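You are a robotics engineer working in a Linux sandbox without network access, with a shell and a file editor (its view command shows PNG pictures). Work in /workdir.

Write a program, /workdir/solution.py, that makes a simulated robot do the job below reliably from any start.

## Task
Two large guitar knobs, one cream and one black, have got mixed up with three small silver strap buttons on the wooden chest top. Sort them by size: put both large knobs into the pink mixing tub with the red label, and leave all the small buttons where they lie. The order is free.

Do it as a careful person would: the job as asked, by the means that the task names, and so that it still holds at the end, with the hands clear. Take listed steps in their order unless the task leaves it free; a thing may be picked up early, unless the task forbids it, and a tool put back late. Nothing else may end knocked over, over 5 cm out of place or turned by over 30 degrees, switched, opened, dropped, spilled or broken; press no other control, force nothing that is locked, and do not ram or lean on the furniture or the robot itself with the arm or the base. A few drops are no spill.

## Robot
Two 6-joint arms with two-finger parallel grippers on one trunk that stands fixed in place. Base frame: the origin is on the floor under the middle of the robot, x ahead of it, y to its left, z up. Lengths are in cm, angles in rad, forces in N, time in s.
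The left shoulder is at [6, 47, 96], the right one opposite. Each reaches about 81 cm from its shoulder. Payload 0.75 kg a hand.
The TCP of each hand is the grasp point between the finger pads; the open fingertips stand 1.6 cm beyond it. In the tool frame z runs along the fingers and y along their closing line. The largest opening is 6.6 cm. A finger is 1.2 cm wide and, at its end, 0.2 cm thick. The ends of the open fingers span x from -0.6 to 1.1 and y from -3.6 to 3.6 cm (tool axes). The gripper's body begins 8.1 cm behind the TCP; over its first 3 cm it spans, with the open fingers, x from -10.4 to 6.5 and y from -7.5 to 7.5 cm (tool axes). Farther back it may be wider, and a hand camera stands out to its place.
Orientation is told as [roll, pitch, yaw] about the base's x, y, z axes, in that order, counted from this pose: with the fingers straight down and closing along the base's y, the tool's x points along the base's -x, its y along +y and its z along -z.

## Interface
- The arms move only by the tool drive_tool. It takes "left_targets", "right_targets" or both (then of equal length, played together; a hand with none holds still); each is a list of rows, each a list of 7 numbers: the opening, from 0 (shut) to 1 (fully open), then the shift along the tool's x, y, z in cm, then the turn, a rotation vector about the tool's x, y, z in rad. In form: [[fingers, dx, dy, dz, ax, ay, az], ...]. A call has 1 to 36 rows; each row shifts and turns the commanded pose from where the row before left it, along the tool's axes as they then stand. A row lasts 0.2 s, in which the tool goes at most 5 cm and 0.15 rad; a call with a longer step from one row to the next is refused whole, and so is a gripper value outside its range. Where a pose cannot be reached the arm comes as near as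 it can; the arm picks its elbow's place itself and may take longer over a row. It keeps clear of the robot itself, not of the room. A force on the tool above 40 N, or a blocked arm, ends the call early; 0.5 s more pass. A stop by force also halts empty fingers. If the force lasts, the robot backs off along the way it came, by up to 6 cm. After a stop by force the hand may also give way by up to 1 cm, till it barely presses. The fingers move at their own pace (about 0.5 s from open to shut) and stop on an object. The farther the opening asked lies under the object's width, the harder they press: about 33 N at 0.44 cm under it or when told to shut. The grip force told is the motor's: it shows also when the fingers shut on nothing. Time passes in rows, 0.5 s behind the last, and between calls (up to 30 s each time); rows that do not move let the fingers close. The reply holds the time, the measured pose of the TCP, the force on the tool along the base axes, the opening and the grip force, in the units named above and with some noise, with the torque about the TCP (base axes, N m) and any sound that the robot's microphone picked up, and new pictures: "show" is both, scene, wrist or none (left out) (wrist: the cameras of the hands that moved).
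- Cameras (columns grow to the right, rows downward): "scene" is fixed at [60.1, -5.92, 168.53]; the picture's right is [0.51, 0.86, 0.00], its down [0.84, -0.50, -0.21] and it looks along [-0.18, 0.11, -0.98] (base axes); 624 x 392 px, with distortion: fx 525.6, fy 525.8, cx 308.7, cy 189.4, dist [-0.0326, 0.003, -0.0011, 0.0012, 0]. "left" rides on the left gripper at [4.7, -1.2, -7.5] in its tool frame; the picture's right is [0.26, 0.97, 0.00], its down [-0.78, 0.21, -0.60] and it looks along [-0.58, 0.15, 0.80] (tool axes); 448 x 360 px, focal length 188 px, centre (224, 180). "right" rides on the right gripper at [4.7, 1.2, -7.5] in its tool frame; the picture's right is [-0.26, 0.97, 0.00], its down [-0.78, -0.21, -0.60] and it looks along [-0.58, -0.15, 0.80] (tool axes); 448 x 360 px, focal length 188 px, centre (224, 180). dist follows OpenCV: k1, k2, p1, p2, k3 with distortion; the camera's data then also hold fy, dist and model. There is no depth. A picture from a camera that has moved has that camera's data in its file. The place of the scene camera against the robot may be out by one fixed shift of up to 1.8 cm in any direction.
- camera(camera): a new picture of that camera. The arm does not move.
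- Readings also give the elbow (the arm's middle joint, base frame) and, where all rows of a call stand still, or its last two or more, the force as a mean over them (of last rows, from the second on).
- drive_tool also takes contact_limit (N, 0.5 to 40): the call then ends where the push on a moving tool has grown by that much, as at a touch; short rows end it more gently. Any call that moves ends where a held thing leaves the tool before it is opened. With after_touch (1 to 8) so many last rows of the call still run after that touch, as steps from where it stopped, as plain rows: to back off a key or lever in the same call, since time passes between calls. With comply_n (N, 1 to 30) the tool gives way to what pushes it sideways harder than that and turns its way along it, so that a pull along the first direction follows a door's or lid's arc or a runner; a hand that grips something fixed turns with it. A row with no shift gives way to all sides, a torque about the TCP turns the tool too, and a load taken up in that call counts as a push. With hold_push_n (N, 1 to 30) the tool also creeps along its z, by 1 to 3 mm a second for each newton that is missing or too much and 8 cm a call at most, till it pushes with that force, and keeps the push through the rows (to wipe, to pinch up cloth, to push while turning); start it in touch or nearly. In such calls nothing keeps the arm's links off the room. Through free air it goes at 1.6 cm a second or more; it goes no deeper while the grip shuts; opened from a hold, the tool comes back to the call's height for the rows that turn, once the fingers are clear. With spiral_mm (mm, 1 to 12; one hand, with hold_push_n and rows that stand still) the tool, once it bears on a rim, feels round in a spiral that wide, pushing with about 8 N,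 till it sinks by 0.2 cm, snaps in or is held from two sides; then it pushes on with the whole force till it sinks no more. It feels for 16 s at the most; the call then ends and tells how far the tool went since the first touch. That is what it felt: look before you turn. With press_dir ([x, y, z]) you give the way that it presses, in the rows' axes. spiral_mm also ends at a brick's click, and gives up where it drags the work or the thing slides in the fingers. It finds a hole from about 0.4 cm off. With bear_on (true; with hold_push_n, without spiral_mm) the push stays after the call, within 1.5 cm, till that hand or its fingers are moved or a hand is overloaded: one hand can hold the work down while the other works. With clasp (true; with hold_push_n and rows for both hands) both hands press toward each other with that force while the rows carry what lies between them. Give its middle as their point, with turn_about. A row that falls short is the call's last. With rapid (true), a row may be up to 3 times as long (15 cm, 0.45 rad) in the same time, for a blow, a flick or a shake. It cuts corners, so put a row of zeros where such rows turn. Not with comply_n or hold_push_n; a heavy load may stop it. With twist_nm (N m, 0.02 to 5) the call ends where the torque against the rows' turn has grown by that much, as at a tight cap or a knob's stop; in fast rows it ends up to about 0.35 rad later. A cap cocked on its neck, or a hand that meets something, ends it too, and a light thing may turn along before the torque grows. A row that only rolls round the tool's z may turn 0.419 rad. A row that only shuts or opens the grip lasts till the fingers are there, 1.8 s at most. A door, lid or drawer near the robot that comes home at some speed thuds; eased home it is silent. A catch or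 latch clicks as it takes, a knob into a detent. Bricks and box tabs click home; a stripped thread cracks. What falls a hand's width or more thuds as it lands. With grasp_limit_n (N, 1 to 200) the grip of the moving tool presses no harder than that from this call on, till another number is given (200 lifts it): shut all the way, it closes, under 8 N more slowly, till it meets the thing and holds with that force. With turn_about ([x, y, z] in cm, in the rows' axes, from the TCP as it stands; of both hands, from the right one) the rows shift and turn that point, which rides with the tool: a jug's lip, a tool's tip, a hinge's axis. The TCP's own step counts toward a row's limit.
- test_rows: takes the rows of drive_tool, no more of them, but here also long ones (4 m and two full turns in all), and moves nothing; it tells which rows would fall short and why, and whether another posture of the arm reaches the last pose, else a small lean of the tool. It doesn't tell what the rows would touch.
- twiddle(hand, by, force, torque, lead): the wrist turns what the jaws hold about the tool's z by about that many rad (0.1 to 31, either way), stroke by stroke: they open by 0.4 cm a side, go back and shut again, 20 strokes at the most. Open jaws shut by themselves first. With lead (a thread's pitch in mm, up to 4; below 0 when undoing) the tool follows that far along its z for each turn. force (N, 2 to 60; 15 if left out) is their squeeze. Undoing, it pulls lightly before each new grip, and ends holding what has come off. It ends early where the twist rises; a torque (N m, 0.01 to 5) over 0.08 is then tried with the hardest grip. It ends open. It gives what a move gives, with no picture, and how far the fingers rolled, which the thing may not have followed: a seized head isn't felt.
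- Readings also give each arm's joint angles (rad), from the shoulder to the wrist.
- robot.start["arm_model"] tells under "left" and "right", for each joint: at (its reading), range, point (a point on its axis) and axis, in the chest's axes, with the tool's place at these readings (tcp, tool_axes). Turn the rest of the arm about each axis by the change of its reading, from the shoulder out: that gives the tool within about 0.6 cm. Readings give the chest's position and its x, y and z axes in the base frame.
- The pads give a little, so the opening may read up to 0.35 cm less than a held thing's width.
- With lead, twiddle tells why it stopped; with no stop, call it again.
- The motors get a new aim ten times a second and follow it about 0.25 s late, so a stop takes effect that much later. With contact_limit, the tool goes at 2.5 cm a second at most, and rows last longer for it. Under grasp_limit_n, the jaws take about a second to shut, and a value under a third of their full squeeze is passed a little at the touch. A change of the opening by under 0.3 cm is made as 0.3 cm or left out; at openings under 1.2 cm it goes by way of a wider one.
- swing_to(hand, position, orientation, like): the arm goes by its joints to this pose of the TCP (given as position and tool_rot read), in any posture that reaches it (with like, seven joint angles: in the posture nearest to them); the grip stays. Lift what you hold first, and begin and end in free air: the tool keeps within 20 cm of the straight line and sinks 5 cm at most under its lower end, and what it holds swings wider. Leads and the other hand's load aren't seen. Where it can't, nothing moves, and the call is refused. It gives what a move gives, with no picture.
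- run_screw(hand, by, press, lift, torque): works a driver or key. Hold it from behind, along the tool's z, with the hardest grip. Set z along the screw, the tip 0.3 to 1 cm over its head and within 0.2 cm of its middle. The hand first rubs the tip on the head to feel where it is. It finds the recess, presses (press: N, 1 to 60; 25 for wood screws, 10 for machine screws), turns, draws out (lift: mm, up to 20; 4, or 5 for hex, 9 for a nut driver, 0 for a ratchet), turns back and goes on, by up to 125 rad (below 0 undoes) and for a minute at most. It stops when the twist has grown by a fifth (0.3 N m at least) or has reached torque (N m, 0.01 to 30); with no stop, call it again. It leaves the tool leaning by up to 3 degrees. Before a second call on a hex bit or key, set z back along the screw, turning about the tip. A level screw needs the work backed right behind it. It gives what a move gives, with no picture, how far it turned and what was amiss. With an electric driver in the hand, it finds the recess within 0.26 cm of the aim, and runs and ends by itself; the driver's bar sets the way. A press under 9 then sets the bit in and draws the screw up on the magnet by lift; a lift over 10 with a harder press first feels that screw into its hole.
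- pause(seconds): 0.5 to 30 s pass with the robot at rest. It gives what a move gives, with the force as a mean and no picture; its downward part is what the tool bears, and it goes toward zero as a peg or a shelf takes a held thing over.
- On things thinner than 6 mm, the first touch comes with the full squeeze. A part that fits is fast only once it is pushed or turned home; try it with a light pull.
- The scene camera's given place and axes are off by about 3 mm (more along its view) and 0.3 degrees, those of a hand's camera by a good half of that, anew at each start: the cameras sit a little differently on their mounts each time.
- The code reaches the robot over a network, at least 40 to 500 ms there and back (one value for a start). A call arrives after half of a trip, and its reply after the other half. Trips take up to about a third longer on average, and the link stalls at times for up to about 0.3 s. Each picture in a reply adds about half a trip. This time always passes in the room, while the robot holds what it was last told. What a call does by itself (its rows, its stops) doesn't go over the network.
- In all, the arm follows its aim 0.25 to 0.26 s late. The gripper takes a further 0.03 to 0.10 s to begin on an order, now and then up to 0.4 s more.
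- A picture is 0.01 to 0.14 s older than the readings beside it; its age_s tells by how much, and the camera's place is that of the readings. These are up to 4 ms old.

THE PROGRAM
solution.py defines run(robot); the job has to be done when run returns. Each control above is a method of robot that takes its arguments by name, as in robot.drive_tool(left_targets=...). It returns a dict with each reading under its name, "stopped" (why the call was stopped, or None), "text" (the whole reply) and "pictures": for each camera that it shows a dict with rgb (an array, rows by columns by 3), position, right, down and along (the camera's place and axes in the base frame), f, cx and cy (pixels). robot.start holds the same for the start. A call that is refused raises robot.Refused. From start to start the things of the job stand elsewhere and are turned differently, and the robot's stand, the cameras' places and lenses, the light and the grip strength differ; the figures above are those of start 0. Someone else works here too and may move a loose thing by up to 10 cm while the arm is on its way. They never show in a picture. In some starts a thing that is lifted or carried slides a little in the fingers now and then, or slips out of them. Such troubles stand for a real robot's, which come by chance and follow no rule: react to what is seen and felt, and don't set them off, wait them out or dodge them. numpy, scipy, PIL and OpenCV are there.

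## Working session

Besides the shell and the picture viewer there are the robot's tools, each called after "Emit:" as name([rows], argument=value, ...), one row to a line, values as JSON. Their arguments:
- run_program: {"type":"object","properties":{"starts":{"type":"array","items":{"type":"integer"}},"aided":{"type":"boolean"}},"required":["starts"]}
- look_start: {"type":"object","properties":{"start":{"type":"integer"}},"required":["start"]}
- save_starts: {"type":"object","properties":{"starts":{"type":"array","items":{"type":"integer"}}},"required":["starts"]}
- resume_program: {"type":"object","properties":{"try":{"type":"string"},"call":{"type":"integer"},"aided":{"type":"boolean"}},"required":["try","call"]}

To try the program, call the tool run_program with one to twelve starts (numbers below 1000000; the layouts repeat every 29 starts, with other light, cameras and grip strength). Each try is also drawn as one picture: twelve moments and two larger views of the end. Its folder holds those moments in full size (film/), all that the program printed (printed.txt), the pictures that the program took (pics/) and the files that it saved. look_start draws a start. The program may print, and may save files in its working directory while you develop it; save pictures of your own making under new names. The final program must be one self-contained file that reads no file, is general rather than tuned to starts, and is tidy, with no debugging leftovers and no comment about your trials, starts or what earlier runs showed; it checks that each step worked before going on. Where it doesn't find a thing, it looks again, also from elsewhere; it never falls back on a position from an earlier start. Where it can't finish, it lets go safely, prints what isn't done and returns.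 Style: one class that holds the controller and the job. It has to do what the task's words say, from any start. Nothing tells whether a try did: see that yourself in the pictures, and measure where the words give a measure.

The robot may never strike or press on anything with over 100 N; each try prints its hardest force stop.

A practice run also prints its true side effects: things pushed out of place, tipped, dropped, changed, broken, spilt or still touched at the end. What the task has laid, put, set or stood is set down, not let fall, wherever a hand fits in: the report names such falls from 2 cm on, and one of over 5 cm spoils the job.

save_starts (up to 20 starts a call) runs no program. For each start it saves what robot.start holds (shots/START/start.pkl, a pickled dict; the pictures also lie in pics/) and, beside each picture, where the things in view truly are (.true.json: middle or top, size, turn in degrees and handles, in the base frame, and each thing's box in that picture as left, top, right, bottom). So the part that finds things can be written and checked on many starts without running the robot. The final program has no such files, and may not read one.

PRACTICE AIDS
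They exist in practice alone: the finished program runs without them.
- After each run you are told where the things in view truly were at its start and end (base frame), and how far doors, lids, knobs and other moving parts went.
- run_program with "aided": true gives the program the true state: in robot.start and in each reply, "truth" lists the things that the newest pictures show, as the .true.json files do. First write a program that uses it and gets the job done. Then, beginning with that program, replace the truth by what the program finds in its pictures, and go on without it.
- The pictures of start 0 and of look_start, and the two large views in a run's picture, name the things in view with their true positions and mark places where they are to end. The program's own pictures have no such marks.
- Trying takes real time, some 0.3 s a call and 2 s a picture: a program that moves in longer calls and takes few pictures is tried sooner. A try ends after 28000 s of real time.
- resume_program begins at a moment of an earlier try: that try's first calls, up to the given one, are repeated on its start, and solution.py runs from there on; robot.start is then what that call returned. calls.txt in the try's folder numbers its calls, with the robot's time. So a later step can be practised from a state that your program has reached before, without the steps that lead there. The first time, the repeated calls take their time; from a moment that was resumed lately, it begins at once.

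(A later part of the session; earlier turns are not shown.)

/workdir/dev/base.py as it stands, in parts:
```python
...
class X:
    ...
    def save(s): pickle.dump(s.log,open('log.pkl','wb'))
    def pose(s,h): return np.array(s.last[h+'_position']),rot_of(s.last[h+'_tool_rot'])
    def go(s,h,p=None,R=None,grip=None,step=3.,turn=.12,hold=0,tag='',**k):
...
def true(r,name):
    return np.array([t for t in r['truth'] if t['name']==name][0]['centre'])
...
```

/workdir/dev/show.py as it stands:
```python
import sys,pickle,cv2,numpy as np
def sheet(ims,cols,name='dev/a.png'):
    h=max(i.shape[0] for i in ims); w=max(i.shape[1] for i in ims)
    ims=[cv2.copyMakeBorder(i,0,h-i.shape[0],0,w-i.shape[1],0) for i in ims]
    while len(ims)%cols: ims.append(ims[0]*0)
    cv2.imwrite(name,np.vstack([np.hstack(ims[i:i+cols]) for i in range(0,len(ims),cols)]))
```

View /workdir/dev/a.png

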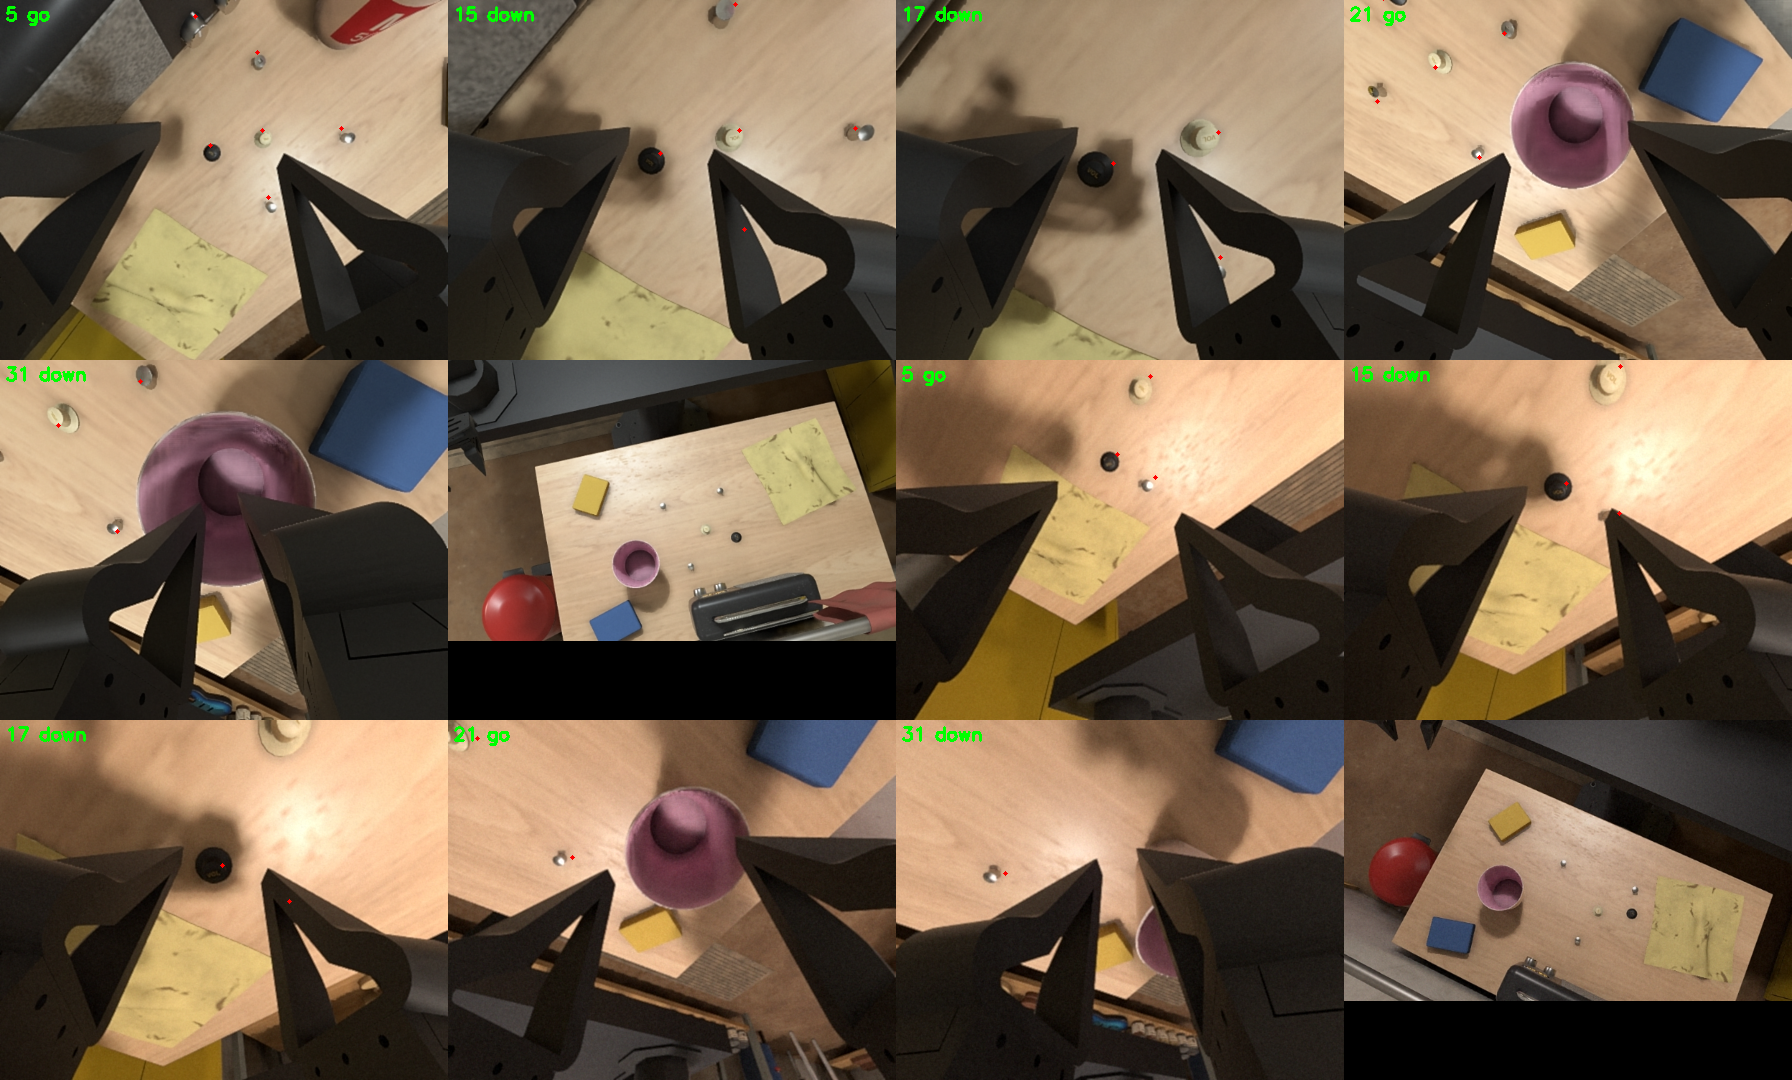

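```bash
cd /workdir; cat > dev/p1.py <<'E'
"""Put the two large guitar knobs into the pink tub and leave the strap buttons alone.

The scene camera maps the chest top; each hand then homes in with its own camera, since
the arm's readings are too rough for so small a thing. A knob that the hand at the tub
can't reach is first set down between the arms by the other hand.
Lengths are in cm, angles in rad. A hand's "tip" is the point between its fingertips.
"""
from types import SimpleNamespace

import cv2
import numpy as np
from scipy import ndimage
from scipy.spatial.transform import Rotation

HANDS = ("left", "right")
KNOBS = ("cream", "black")
UP = np.array([0.0, 0.0, 1.0])

# The things of the job.
TOP = 75.0
KNOB_RADIUS, KNOB_HEIGHT = 1.3, 1.5
TUB_HEIGHT, TUB_MOUTH, TUB_FOOT = 11.5, 4.85, 3.6
RIM = TOP + TUB_HEIGHT
LOW_HEIGHT, PAD_HEIGHT, TALL_HEIGHT = 1.5, 3.0, 20.0

# The hand, in tool axes.
FINGERS_DOWN = np.diag([-1.0, 1.0, -1.0])
TIP_BEYOND_TCP = 1.6
FULL_OPENING = 6.6
# Sections of a finger: z from the tip, half width, inner and outer face from the pad.
FINGER = np.array([[0.0, 0.55, 0.0, 0.2], [-1.6, 0.95, 0.15, 0.8], [-3.6, 1.55, 0.35, 1.8],
                   [-5.6, 2.3, 0.55, 2.6], [-7.3, 2.9, 0.7, 2.8], [-9.0, 2.0, 0.7, 2.8]])
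# Boxes of the hand's body, from the tip: rail, hand camera, camera block, wrist.
BODY = [((-1.8, 1.8), (-7.7, 7.7), (-12.3, -8.9)), ((4.2, 6.3), (-2.3, 2.3), (-10.7, -8.6)),
        ((-10.6, -6.2), (-2.3, 2.3), (-15.0, -10.4)), ((-3.5, 3.5), (-3.0, 3.0), (-23.0, -12.3))]

LONGEST_REACH = 59.0   # shoulder to wrist; a straighter elbow makes the force reading useless
APPROACH_OPENING = 4.5
GRIP_FORCE = 8.0       # the knob is a cone, and a hard squeeze drives it out of the fingers
CRUISE = RIM + 3.5


# ---------------------------------------------------------------- seeing

def project(picture, points):
    """Pixel places of points in the base frame."""
    offset = np.asarray(points, float) - picture["position"]
    depth = np.maximum(offset @ picture["along"], 0.05)
    x, y = offset @ picture["right"] / depth, offset @ picture["down"] / depth
    if picture.get("dist") is not None:
        k1, k2, p1, p2, k3 = picture["dist"]
        r2 = np.minimum(x * x + y * y, 1.0)
        gain = 1 + r2 * (k1 + r2 * (k2 + r2 * k3))
        x, y = (x * gain + 2 * p1 * x * y + p2 * (r2 + 2 * x * x),
                y * gain + 2 * p2 * x * y + p1 * (r2 + 2 * y * y))
    return np.stack([picture["cx"] + picture["f"] * x,
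                     picture["cy"] + picture.get("fy", picture["f"]) * y], -1)


def top_view(picture, centre, half, cell, height):
    """The picture as a map of a level plane, in colour measures that shadows hardly change.

    light: log brightness; warm: red against blue; green: green against both, which is
    about zero for wood, a little above for the cream knob and far below for the tub.
    """
    half = np.broadcast_to(half, 2)
    axes = [centre[i] + np.arange(-half[i], half[i], cell) for i in (0, 1)]
    xy = np.stack(np.meshgrid(*axes, indexing="ij"), -1)
    pixels = project(picture, np.dstack([xy, np.full(xy.shape[:2], height)])).astype(np.float32)
    rgb = cv2.GaussianBlur(np.asarray(picture["rgb"], np.float32), (0, 0), 0.7)
    free = picture.get("free", np.ones(rgb.shape[:2], np.uint8))
    red, green, blue = np.moveaxis(np.log(6 + cv2.remap(
        rgb, pixels, None, cv2.INTER_LINEAR, borderMode=cv2.BORDER_REPLICATE)), -1, 0)
    return SimpleNamespace(
        xy=xy, cell=cell, height=height, eye=np.asarray(picture["position"], float),
        seen=cv2.remap(free, pixels, None, cv2.INTER_NEAREST) > 0,
        light=(red + green + blue) / 3, warm=red - blue, green=green - 0.56 * red - 0.44 * blue)


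def disc(view, radius):
    """A round kernel of that radius on the view's grid."""
    n = int(round(radius / view.cell))
    return (np.hypot(*np.mgrid[-n:n + 1, -n:n + 1]) <= n + 0.3).astype(np.uint8)


def grown(view, mask, radius):
    return cv2.dilate(mask.astype(np.uint8), disc(view, radius)) > 0


def opened(view, mask, radius):
    """The parts of the mask in which a disc of that radius fits."""
    return cv2.morphologyEx(mask.astype(np.uint8), cv2.MORPH_OPEN, disc(view, radius)) > 0


def patch_areas(view, mask):
    """For each cell, the area of the connected patch of the mask that it belongs to."""
    labels, _ = ndimage.label(mask)
    return np.bincount(labels.ravel())[labels] * view.cell ** 2 * mask


def distance_to(view, point):
    return np.linalg.norm(view.xy - point[:2], axis=-1)


def masked_mean(values, mask, kernel):
    """Means of the masked values under the kernel, and the share of it that they fill."""
    kernel = kernel.astype(np.float32) / kernel.sum()
    total, share = (cv2.filter2D(a.astype(np.float32), -1, kernel, borderType=cv2.BORDER_CONSTANT)
                    for a in (values * mask, mask))
    return total / np.maximum(share, 1e-3), share


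def against_wood(view):
    """The colour measures less those of the wood, which fills most of the view's bright part."""
    wood = view.seen & (abs(view.green) < 0.1) & (view.warm > 0.15)
    if wood.sum() < 50:
        wood = np.ones_like(wood)
    wood &= view.light >= np.percentile(view.light[wood], 30)
    return [a - np.median(a[wood]) for a in (view.light, view.warm, view.green)]


def find_knob(view, kind, where=None):
    """The middle of the knob in the view's plane, or None.

    A knob is a patch of its size that differs from what lies round it on all sides:
    the cream one is greener, the black one darker and less warm.
    """
    light, warm, green = against_wood(view)
    if kind == "cream":
        measure, least = green, 0.025
        other = (abs(green - 0.04) > 0.11) | (light + 1.5 * warm < -1.6)
    else:
        measure, least = -light - np.clip(warm, -0.5, 0.3), 0.75
        other = measure > 1.2
    ground = view.seen & ~grown(view, patch_areas(view, other & view.seen) > 12, 0.3)

    inside, share = masked_mean(measure, ground, disc(view, 0.9))
    n = int(2.4 / view.cell)
    dx, dy = np.mgrid[-n:n + 1, -n:n + 1] * view.cell
    sector = np.floor(np.arctan2(dy, dx) / (np.pi / 4)) % 8
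    ring = abs(np.hypot(dx, dy) - 2.05) < 0.35
    means, shares = np.array([masked_mean(measure, ground, ring & (sector == k))
                              for k in range(8)]).swapaxes(0, 1)
    around = np.sort(np.where(shares > 0.5, means, -np.inf), axis=0)
    usable = (share > 0.7) & np.isfinite(around[-4]) & (True if where is None else where)
    score = np.where(usable, inside - around[-2], 0.0)

    smooth, _ = masked_mean(measure, ground, disc(view, 0.2))
    for _ in range(3):
        peak = np.unravel_index(score.argmax(), score.shape)
        if score[peak] < least:
            break
        gap = distance_to(view, view.xy[peak])
        level = (inside[peak] + np.median(measure[ground & (abs(gap - 2.05) < 0.35)])) / 2
        patch = ndimage.binary_fill_holes(ground & (gap < 2.3) & (smooth > level))
        areas = patch_areas(view, opened(view, patch, 0.3))
        if 3.0 < areas.max() < 13.0:
            return SimpleNamespace(
                place=np.append(view.xy[areas == areas.max()].mean(0), view.height),
                area=areas.max(), score=score[peak])
        score[gap < 2.3] = 0.0
    return None


def find_tub(view):
    """The middle of the tub's mouth, from the circle that bounds its pink inside, or None."""
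    pink = view.seen & (view.green < -0.13) & (view.green + 0.56 * view.warm < 0.08) & (view.warm < 0.9)
    pink = ndimage.binary_fill_holes(opened(view, pink, 0.3))
    pink = patch_areas(view, pink) > 6
    edge = pink & ~ndimage.binary_erosion(pink, border_value=1) & ~grown(view, ~view.seen, 0.2)
    points = view.xy[edge]
    if len(points) * view.cell < 8:
        return None

    votes, _ = masked_mean(edge * 1.0, np.ones_like(edge), disc(view, 0.3))
    kernel = disc(view, TUB_MOUTH + 0.5).astype(np.float32)
    n = len(kernel) // 2
    radii = np.hypot(*np.mgrid[-n:n + 1, -n:n + 1]) * view.cell
    votes, _ = masked_mean(votes, np.ones_like(edge), abs(radii - TUB_MOUTH) < 0.5)
    filled, share = masked_mean(pink * 1.0, view.seen, disc(view, TUB_MOUTH - 0.6))
    centre = view.xy[np.unravel_index((votes * filled).argmax(), votes.shape)]
    radius = TUB_MOUTH
    for band in (1.0, 0.6, 0.4, 0.25, 0.25):
        arc = points[abs(np.linalg.norm(points - centre, axis=1) - radius) < band]
        if len(arc) * view.cell < 8:
            return None
        fit = np.linalg.lstsq(np.c_[2 * arc, np.ones(len(arc))], (arc ** 2).sum(1), rcond=None)[0]
        centre, radius = fit[:2], np.sqrt(fit[2] + fit[:2] @ fit[:2])
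    bearings = np.unique(np.floor(np.degrees(np.arctan2(*(arc - centre).T)) / 10))
    within = view.seen & (distance_to(view, centre) < radius - 0.4)
    if abs(radius / TUB_MOUTH - 1) > 0.2 or len(bearings) < 14 or pink[within].mean() < 0.7:
        return None
    # The circle's size tells how far off the mouth really is.
    seen_at = np.append(centre, view.height)
    return SimpleNamespace(place=seen_at, scaled=view.eye + (seen_at - view.eye) * TUB_MOUTH / radius, radius=radius, n=len(bearings))


def map_top(picture):
    """The tub, the knobs and what a hand has to keep clear of, from the scene camera."""
    middle, half = np.array([52.0, 5.0]), (30.0, 45.0)
    view = top_view(picture, middle, half, 0.2, TOP + 0.4)
    light, warm, green = against_wood(view)
    dark = light + 1.5 * warm < -0.9
    coloured = abs(green) > 0.12
    # Things have sharp outlines; shadows and the sheen on the wood are soft.
    sharp = sum(ndimage.gaussian_gradient_magnitude(a, 1.0) for a in (light, warm)) > 0.075
    areas = patch_areas(view, opened(view, view.seen & ~(dark | coloured | sharp), 0.6))
    bare = areas == areas.max()
    outline = cv2.convexHull(cv2.findNonZero(bare.astype(np.uint8)))
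    top = cv2.fillConvexPoly(np.zeros(bare.shape, np.uint8), outline, 1) > 0
    tub = find_tub(top_view(picture, middle, half, 0.2, RIM))
    things = top & ~bare & view.seen
    if tub is not None:
        for rise in np.linspace(0, TUB_HEIGHT, 7):
            scale = (view.eye[2] - view.height) / (view.eye[2] - TOP - rise)
            hidden = distance_to(view, view.eye + (tub.place - view.eye) * scale) < (tub_radius(TOP + rise) + 0.8) * scale
            things &= ~hidden
            top &= ~hidden
    cloth = grown(view, patch_areas(view, things & (green > 0.12)) > 120, 0.8)
    tall = patch_areas(view, opened(view, things & dark & (warm > -0.8), 0.6)) > 12
    pads = grown(view, patch_areas(view, opened(view, things & ~cloth, 1.0)) > 14, 0.4)
    knobs = {kind: find_knob(view, kind, top) for kind in KNOBS}
    return SimpleNamespace(
        view=view, tub=tub, knobs={k: v for k, v in knobs.items() if v is not None}, top=top, bare=bare,
        low=opened(view, things & ~ndimage.binary_fill_holes(cloth), 0.2), pads=pads, tall=tall)


def tub_radius(z):
    return np.interp(z, [TOP, RIM], [TUB_FOOT, TUB_MOUTH])
E
cat > dev/t_scene.py <<'E'
import sys,json,pickle,time,glob,os;sys.path.insert(0,'dev')
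from show import *
exec(open(sys.argv[1]).read())
out=[]
ids=sorted(int(os.path.basename(p)) for p in glob.glob('shots/*'))
showids=[int(a) for a in sys.argv[2:]]
for i in ids:
    d=pickle.load(open(f'shots/{i}/start.pkl','rb')); pic=d['pictures']['scene']
    T={t['name']:np.array(t['centre']) for t in json.load(open(f'shots/{i}/pics/000_scene.true.json'))['things']}
    t0=time.time(); m=map_top(pic); dt=time.time()-t0
    s=f'{i} {dt:.2f} '
    e=None
    for k in KNOBS:
        if k in m.knobs:
            e=(m.knobs[k].place-T[k+' volume knob'])[:2]; s+=f' {k} {e.round(1)} a{m.knobs[k].area:.1f} s{m.knobs[k].score:.3f}'
        else: s+=f' {k} NONE'
    s+=' tub NONE' if m.tub is None else f" tub {((m.tub.place-T['stained mixing tub'])[:2]-e).round(2)} r{m.tub.radius:.2f} n{m.tub.n}"
    print(s)
    if i in showids:
        im=cv2.cvtColor(np.clip(np.exp(m.view.light),0,255).astype('uint8'),8)
        for mask,c in ((m.bare,(0,255,0)),(m.low,(0,255,255)),(m.pads,(255,0,0)),(m.tall,(0,0,255))): im[mask]=im[mask]*.6+np.array(c)*.4
        out.append(im)
if out: sheet(out,4)
E
python3 dev/t_scene.py dev/p1.py 1 3 7 8 13 16 18 19 20 23 28 37
```

```text
0 0.29  cream [ 8.3 47.4] a7.4 s0.090 black [-0.2  1. ] a4.9 s1.210 tub [-0.1  -0.17] r4.80 n36
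1 0.26  cream [-0.7  0.6] a4.8 s0.058 black [-0.8  0.7] a4.8 s1.281 tub [ 0.07 -0.31] r4.74 n36
2 0.26  cream [20.8  6. ] a3.9 s0.144 black [-0.3 -0.3] a4.8 s1.323 tub [-0.03 -0.09] r4.77 n36
3 0.25  cream [16.1 -2.1] a4.6 s0.179 black [-0.3  0.3] a4.7 s1.359 tub [ 0.2  -0.19] r4.84 n36
4 0.25  cream [0. 1.] a5.0 s0.058 black [-0.  1.] a4.7 s1.302 tub [ 0.08 -0.22] r4.82 n36
5 0.25  cream [-19.3  36.1] a4.6 s0.099 black [ 0.1 -0.8] a5.1 s1.336 tub [ 0.03 -0.32] r4.72 n36
6 0.26  cream [-2.7 36.6] a5.7 s0.065 black [-1.   0.9] a4.8 s1.215 tub [ 0.08 -0.08] r4.71 n36
7 0.25  cream [-0.5 33.6] a6.0 s0.108 black [-1.3  0.1] a4.6 s1.239 tub [ 0.1  -0.07] r4.74 n36
8 0.26  cream [24.3  5.4] a3.4 s0.114 black [1.  0.2] a4.5 s1.297 tub [ 0.2  -0.56] r4.87 n36
9 0.27  cream [ 4.1 42.1] a5.5 s0.114 black [0.1 0.6] a4.9 s1.124 tub [-0.19 -0.11] r4.76 n36
10 0.26  cream [ 5.6 20.8] a4.2 s0.114 black [-0.  -0.8] a4.6 s1.237 tub [ 0.13 -0.37] r4.67 n36
11 0.27  cream [17.   8.3] a4.4 s0.133 black [-0.7  0.4] a4.6 s1.276 tub [ 0.17 -0.16] r4.83 n36
12 0.27  cream [ 0.1 -0.6] a5.3 s0.051 black [ 0.1 -0.4] a4.6 s1.249 tub [ 0.11 -0.21] r4.88 n36
13 0.27  cream [ 3.6 33.8] a5.1 s0.099 black [-1.1  0.8] a4.6 s1.240 tub [-0.01 -0.24] r4.72 n36
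14 0.26  cream [-0.6 -1. ] a4.8 s0.060 black [-0.5 -0.8] a4.7 s1.212 tub [-0.09 -0.43] r4.74 n36
15 0.26  cream [20.5  3.1] a3.1 s0.060 black [0.5 0.7] a4.4 s1.163 tub [-0.05 -0.2 ] r4.81 n36
16 0.26  cream [14.9  5.5] a3.0 s0.074 black [-1.  -0.8] a4.8 s1.446 tub [ 0.24 -0.06] r4.79 n36
17 0.26  cream [-1.2 29.8] a5.6 s0.100 black [-0.6  0.8] a4.4 s1.287 tub [ 0.03 -0.  ] r4.73 n36
18 0.26  cream [-0.6 -1. ] a5.1 s0.060 black [-0.5 -0.9] a4.9 s1.270 tub [-0.07 -0.22] r4.79 n36
19 0.26  cream [0.5 0.2] a4.9 s0.060 black [0.6 0.2] a4.6 s1.248 tub [-0.04 -0.11] r4.81 n36
20 0.26  cream [ 1.5 35.4] a6.1 s0.121 black [0.3 1.3] a4.9 s1.283 tub [-0.04 -0.31] r4.82 n36
21 0.26  cream [19.6 -1. ] a3.3 s0.079 black [ 0.5 -0.4] a5.1 s1.308 tub [ 0.04 -0.39] r4.76 n36
22 0.26  cream [22.2 10.8] a3.2 s0.070 black [-0.4 -1. ] a4.6 s1.289 tub [ 0.01 -0.31] r4.74 n36
23 0.26  cream [21.3  6.8] a4.1 s0.125 black [0.7 1. ] a4.8 s1.197 tub [ 0.12 -0.24] r4.81 n36
24 0.25  cream [-0.4  0.2] a5.2 s0.053 black [-0.5  0.1] a4.6 s1.207 tub [0.09 0.05] r4.73 n36
25 0.25  cream [-2.1 23.1] a4.1 s0.106 black [1.9 1. ] a4.7 s1.360 tub [-0.08 -0.33] r4.76 n36
26 0.25  cream [17.7  0.3] a3.4 s0.052 black [-0.9 -0.5] a5.0 s1.252 tub [ 0.1  -0.04] r4.75 n36
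27 0.26  cream [1.  0.4] a4.6 s0.066 black [1.1 0.5] a4.8 s1.217 tub [-0.07 -0.29] r4.83 n36
28 0.25  cream [ 2.6 38. ] a6.2 s0.116 black [1.  0.9] a4.8 s1.382 tub [-0.15 -0.13] r4.72 n36
29 0.26  cream [27.8  3.3] a3.1 s0.091 black [ 0.5 -0.8] a4.6 s1.261 tub [-0.03 -0.18] r4.75 n36
30 0.26  cream [21.3  3. ] a3.5 s0.089 black [ 0.1 -0. ] a4.9 s1.274 tub [ 0.14 -0.27] r4.79 n36
31 0.26  cream [ 2.9 24.3] a5.2 s0.119 black [-0.7 -0.5] a4.6 s1.343 tub [-0.11 -0.23] r4.69 n36
32 0.26  cream [14.9  0.6] a3.8 s0.097 black [ 0.2 -0.6] a4.7 s1.246 tub [ 0.21 -0.13] r4.83 n36
33 0.26  cream [20.6  0.2] a4.2 s0.134 black [0.1 0.3] a4.7 s1.171 tub [ 0.17 -0.19] r4.76 n36
34 0.25  cream [22.1 -1.7] a5.6 s0.115 black [ 1.2 -0.6] a4.4 s1.311 tub [ 0.09 -0.18] r4.72 n36
35 0.26  cream [-1.  -0.9] a5.2 s0.060 black [-1.  -0.9] a4.8 s1.357 tub [-0.05 -0.45] r4.79 n36
36 0.25  cream [23.4 -3. ] a3.2 s0.063 black [0.5 0.5] a4.7 s1.353 tub [-0.06  0.05] r4.69 n36
37 0.25  cream [-14.9  42.6] a4.9 s0.083 black [ 0.1 -1.2] a4.5 s1.321 tub [ 0.13 -0.23] r4.75 n36
38 0.26  cream [23.4  4.2] a3.8 s0.098 black [0.8 0.4] a4.8 s1.109 tub [-0.04 -0.14] r4.75 n36
39 0.25  cream [-13.9  32.7] a4.8 s0.095 black [1.1 0.9] a4.8 s1.302 tub [-0.02 -0.39] r4.75 n36
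```

View /workdir/dev/a.png

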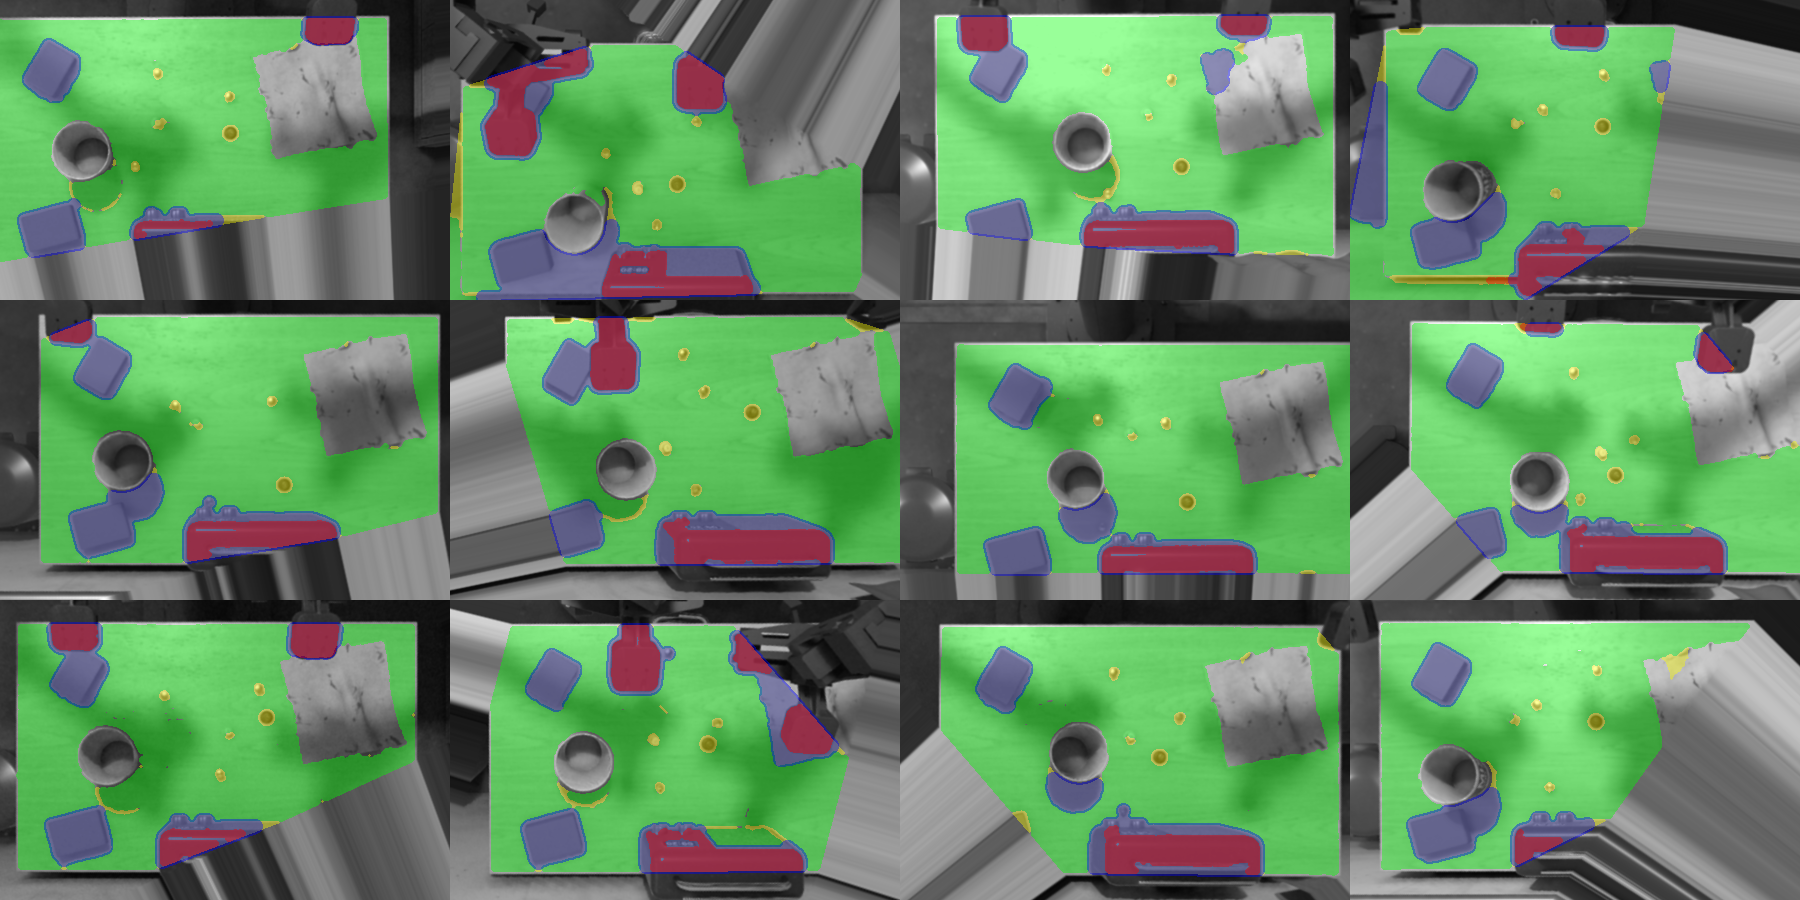

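```bash
cd /workdir; python3 - <<'E'
s=open('dev/p1.py').read()
a=s.index('def against_wood'); b=s.index('    inside, share = masked_mean')
s=s[:a]+'''def hulls(mask):
    """The mask with each of its patches filled out to its convex hull."""
    filled = np.zeros(mask.shape, np.uint8)
    for outline in cv2.findContours(mask.astype(np.uint8), cv2.RETR_EXTERNAL, cv2.CHAIN_APPROX_SIMPLE)[0]:
        cv2.fillConvexPoly(filled, cv2.convexHull(outline), 1)
    return filled > 0


def against_wood(view):
    """The colour measures less those of the wood in the view."""
    wood = view.seen & (abs(view.green) < 0.08) & (view.warm > 0.15)
    if wood.sum() < 50:
        wood = np.ones_like(wood)
    wood &= view.light >= np.percentile(view.light[wood], 30)
    return [a - np.median(a[wood]) for a in (view.light, view.warm, view.green)]


def find_knob(view, kind, where):
    """The knob, if it lies where the mask allows, else None.

    A knob is a patch of its size that differs from what lies round it on all sides:
    the cream one is greener, the black one darker and less warm.
    """
    light, warm, green = against_wood(view)
    if kind == "cream":
        measure, least = green, 0.025
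        other = (abs(green) > 0.085) | (light + 1.5 * warm < -1.0)
    else:
        measure, least = -light - np.clip(warm, -0.5, 0.3), 0.7
        other = measure > 1.1
    other = patch_areas(view, opened(view, other & view.seen, 0.2)) > 12
    ground = view.seen & ~grown(view, other, 0.3)

'''+s[b:]
s=s.replace("& (True if where is None else where)","& where")
a=s.index('def map_top'); b=s.index('def tub_radius')
s=s[:a]+'''def map_top(picture):
    """The tub, the knobs and what a hand has to keep clear of, from the scene camera."""
    view = top_view(picture, TOP_MIDDLE, TOP_HALF, 0.2, TOP + 0.4)
    light, warm, green = against_wood(view)
    dark = (light + 1.5 * warm < -0.9) | ((warm < -0.2) & (light < -0.25))
    foreign = view.seen & (dark | (abs(green) > 0.085))
    # Things have sharp outlines; the sheen on the wood and most shadows are soft.
    sharp = sum(ndimage.gaussian_gradient_magnitude(a, 1.0) for a in (light, warm)) > 0.075
    areas = patch_areas(view, opened(view, view.seen & ~foreign & ~sharp, 0.6))
    bare = areas == areas.max()
    top = hulls(bare)

    tub = find_tub(top_view(picture, TOP_MIDDLE, TOP_HALF, 0.2, RIM))
    if tub is not None:
        for z in np.linspace(TOP, RIM, 7):
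            scale = (view.eye[2] - view.height) / (view.eye[2] - z)
            middle = view.eye + (tub.place - view.eye) * scale
            top &= distance_to(view, middle) > (tub_radius(z) + 0.6) * scale

    large = patch_areas(view, opened(view, top & foreign, 0.6)) > 14
    cloth = hulls(large & (patch_areas(view, large & (green > 0.085) & (warm < 0.5)) > 14))
    tall = hulls(patch_areas(view, large & dark & (warm > -0.75)) > 14)
    low = opened(view, top & (foreign | ndimage.binary_fill_holes(sharp & top) & ~bare & (patch_areas(view, ndimage.binary_fill_holes(sharp) & ~sharp) < 6)), 0.4) & ~grown(view, cloth, 0.8)
    knobs = {kind: find_knob(view, kind, top & ~tall) for kind in KNOBS}
    return SimpleNamespace(
        view=view, tub=tub, knobs={k: v for k, v in knobs.items() if v is not None},
        top=top, bare=bare, low=low, pads=large & ~cloth, tall=tall)


'''+s[b:]
s=s.replace("TOP = 75.0\n","TOP = 75.0\nTOP_MIDDLE, TOP_HALF = (52.0, 5.0), (30.0, 45.0)   # the stretch in front of the robot that is mapped\n")
s=s.replace("low = opened(view, top & (foreign | ndimage.binary_fill_holes(sharp & top) & ~bare & (patch_areas(view, ndimage.binary_fill_holes(sharp) & ~sharp) < 6)), 0.4) & ~grown(view, cloth, 0.8)",
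"small = top & ~bare & (foreign | grown(view, sharp, 0.2))\n    low = opened(view, small, 0.6) & ~grown(view, cloth, 1.0)")
open('dev/p1.py','w').write(s)
t=open('dev/t_scene.py').read()
t=t.replace("    print(s)","""    for k in KNOBS:
        if k in m.knobs:
            f=find_knob(m.view,k,m.top&~m.tall&(distance_to(m.view,m.knobs[k].place)>3))
            if f: s+=f' FALSE {k} {f.place.round(1)} {f.score:.3f} {f.area:.1f}'
            if np.linalg.norm((m.knobs[k].place-T[k+' volume knob'])[:2])>2.5: s+=' WRONG'
    S.append([m.knobs[k].score if k in m.knobs else 0 for k in KNOBS])
    if any(w in s for w in ('FALSE','WRONG','NONE')): print(s)""").replace("out=[]","out=[];S=[]")+"print(len(S),np.min(S,0),np.median(S,0))\n"
open('dev/t_scene.py','w').write(t)
E
python3 dev/t_scene.py dev/p1.py 1 3 7 8 13 16 18 19 20 23 28 37
```

```text
5 0.25  cream [ 0.1 -1. ] a5.1 s0.054 black [ 0.1 -0.8] a5.1 s1.336 tub [ 0.03 -0.32] r4.72 n36 FALSE black [27.2 24.6 75.4] 1.012 6.2
13 0.24  cream [-1.2  0.8] a5.1 s0.055 black [-1.1  0.8] a4.6 s1.240 tub [-0.01 -0.24] r4.72 n36 FALSE cream [65.1  1.8 75.4] 0.032 3.6
14 0.24  cream [-0.6 -1. ] a4.8 s0.060 black [-0.5 -0.8] a4.7 s1.212 tub [-0.09 -0.43] r4.74 n36 FALSE cream [67.1  3.1 75.4] 0.049 3.3
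15 0.25  cream [20.5  2.8] a3.0 s0.086 black [0.5 0.7] a4.4 s1.163 tub [-0.05 -0.2 ] r4.81 n36 FALSE cream [48.3  0.9 75.4] 0.052 4.9 WRONG
24 0.26  cream [-0.4  0.2] a5.2 s0.053 black [-0.5  0.1] a4.6 s1.207 tub [0.09 0.05] r4.73 n36 FALSE black [ 64.8 -14.9  75.4] 0.779 5.1
26 0.24  cream [-0.8 -0.5] a5.2 s0.049 black [-0.9 -0.5] a5.0 s1.252 tub [ 0.1  -0.04] r4.75 n36 FALSE black [ 64.4 -11.7  75.4] 0.859 5.5
28 0.25  cream [1.  0.9] a5.2 s0.049 black [1.  0.9] a4.8 s1.382 tub [-0.15 -0.13] r4.72 n36 FALSE black [ 65.7 -15.7  75.4] 0.951 4.5
31 0.25  cream [18.2 -1.2] a3.5 s0.090 black [-0.7 -0.5] a4.6 s1.343 tub [-0.11 -0.23] r4.69 n36 FALSE cream [48.4 -0.7 75.4] 0.052 5.1 WRONG
32 0.24  cream [ 0.2 -0.6] a5.3 s0.051 black [ 0.2 -0.6] a4.7 s1.246 tub [ 0.21 -0.13] r4.83 n36 FALSE cream [ 48.1 -29.6  75.4] 0.027 3.2
38 0.24  cream [0.8 0.3] a5.2 s0.056 black [0.8 0.4] a4.8 s1.109 tub [-0.04 -0.14] r4.75 n36 FALSE black [26.8 16.1 75.4] 0.820 7.4
40 [0.04033759 1.1086378 ] [0.05474549 1.2745699 ]
```

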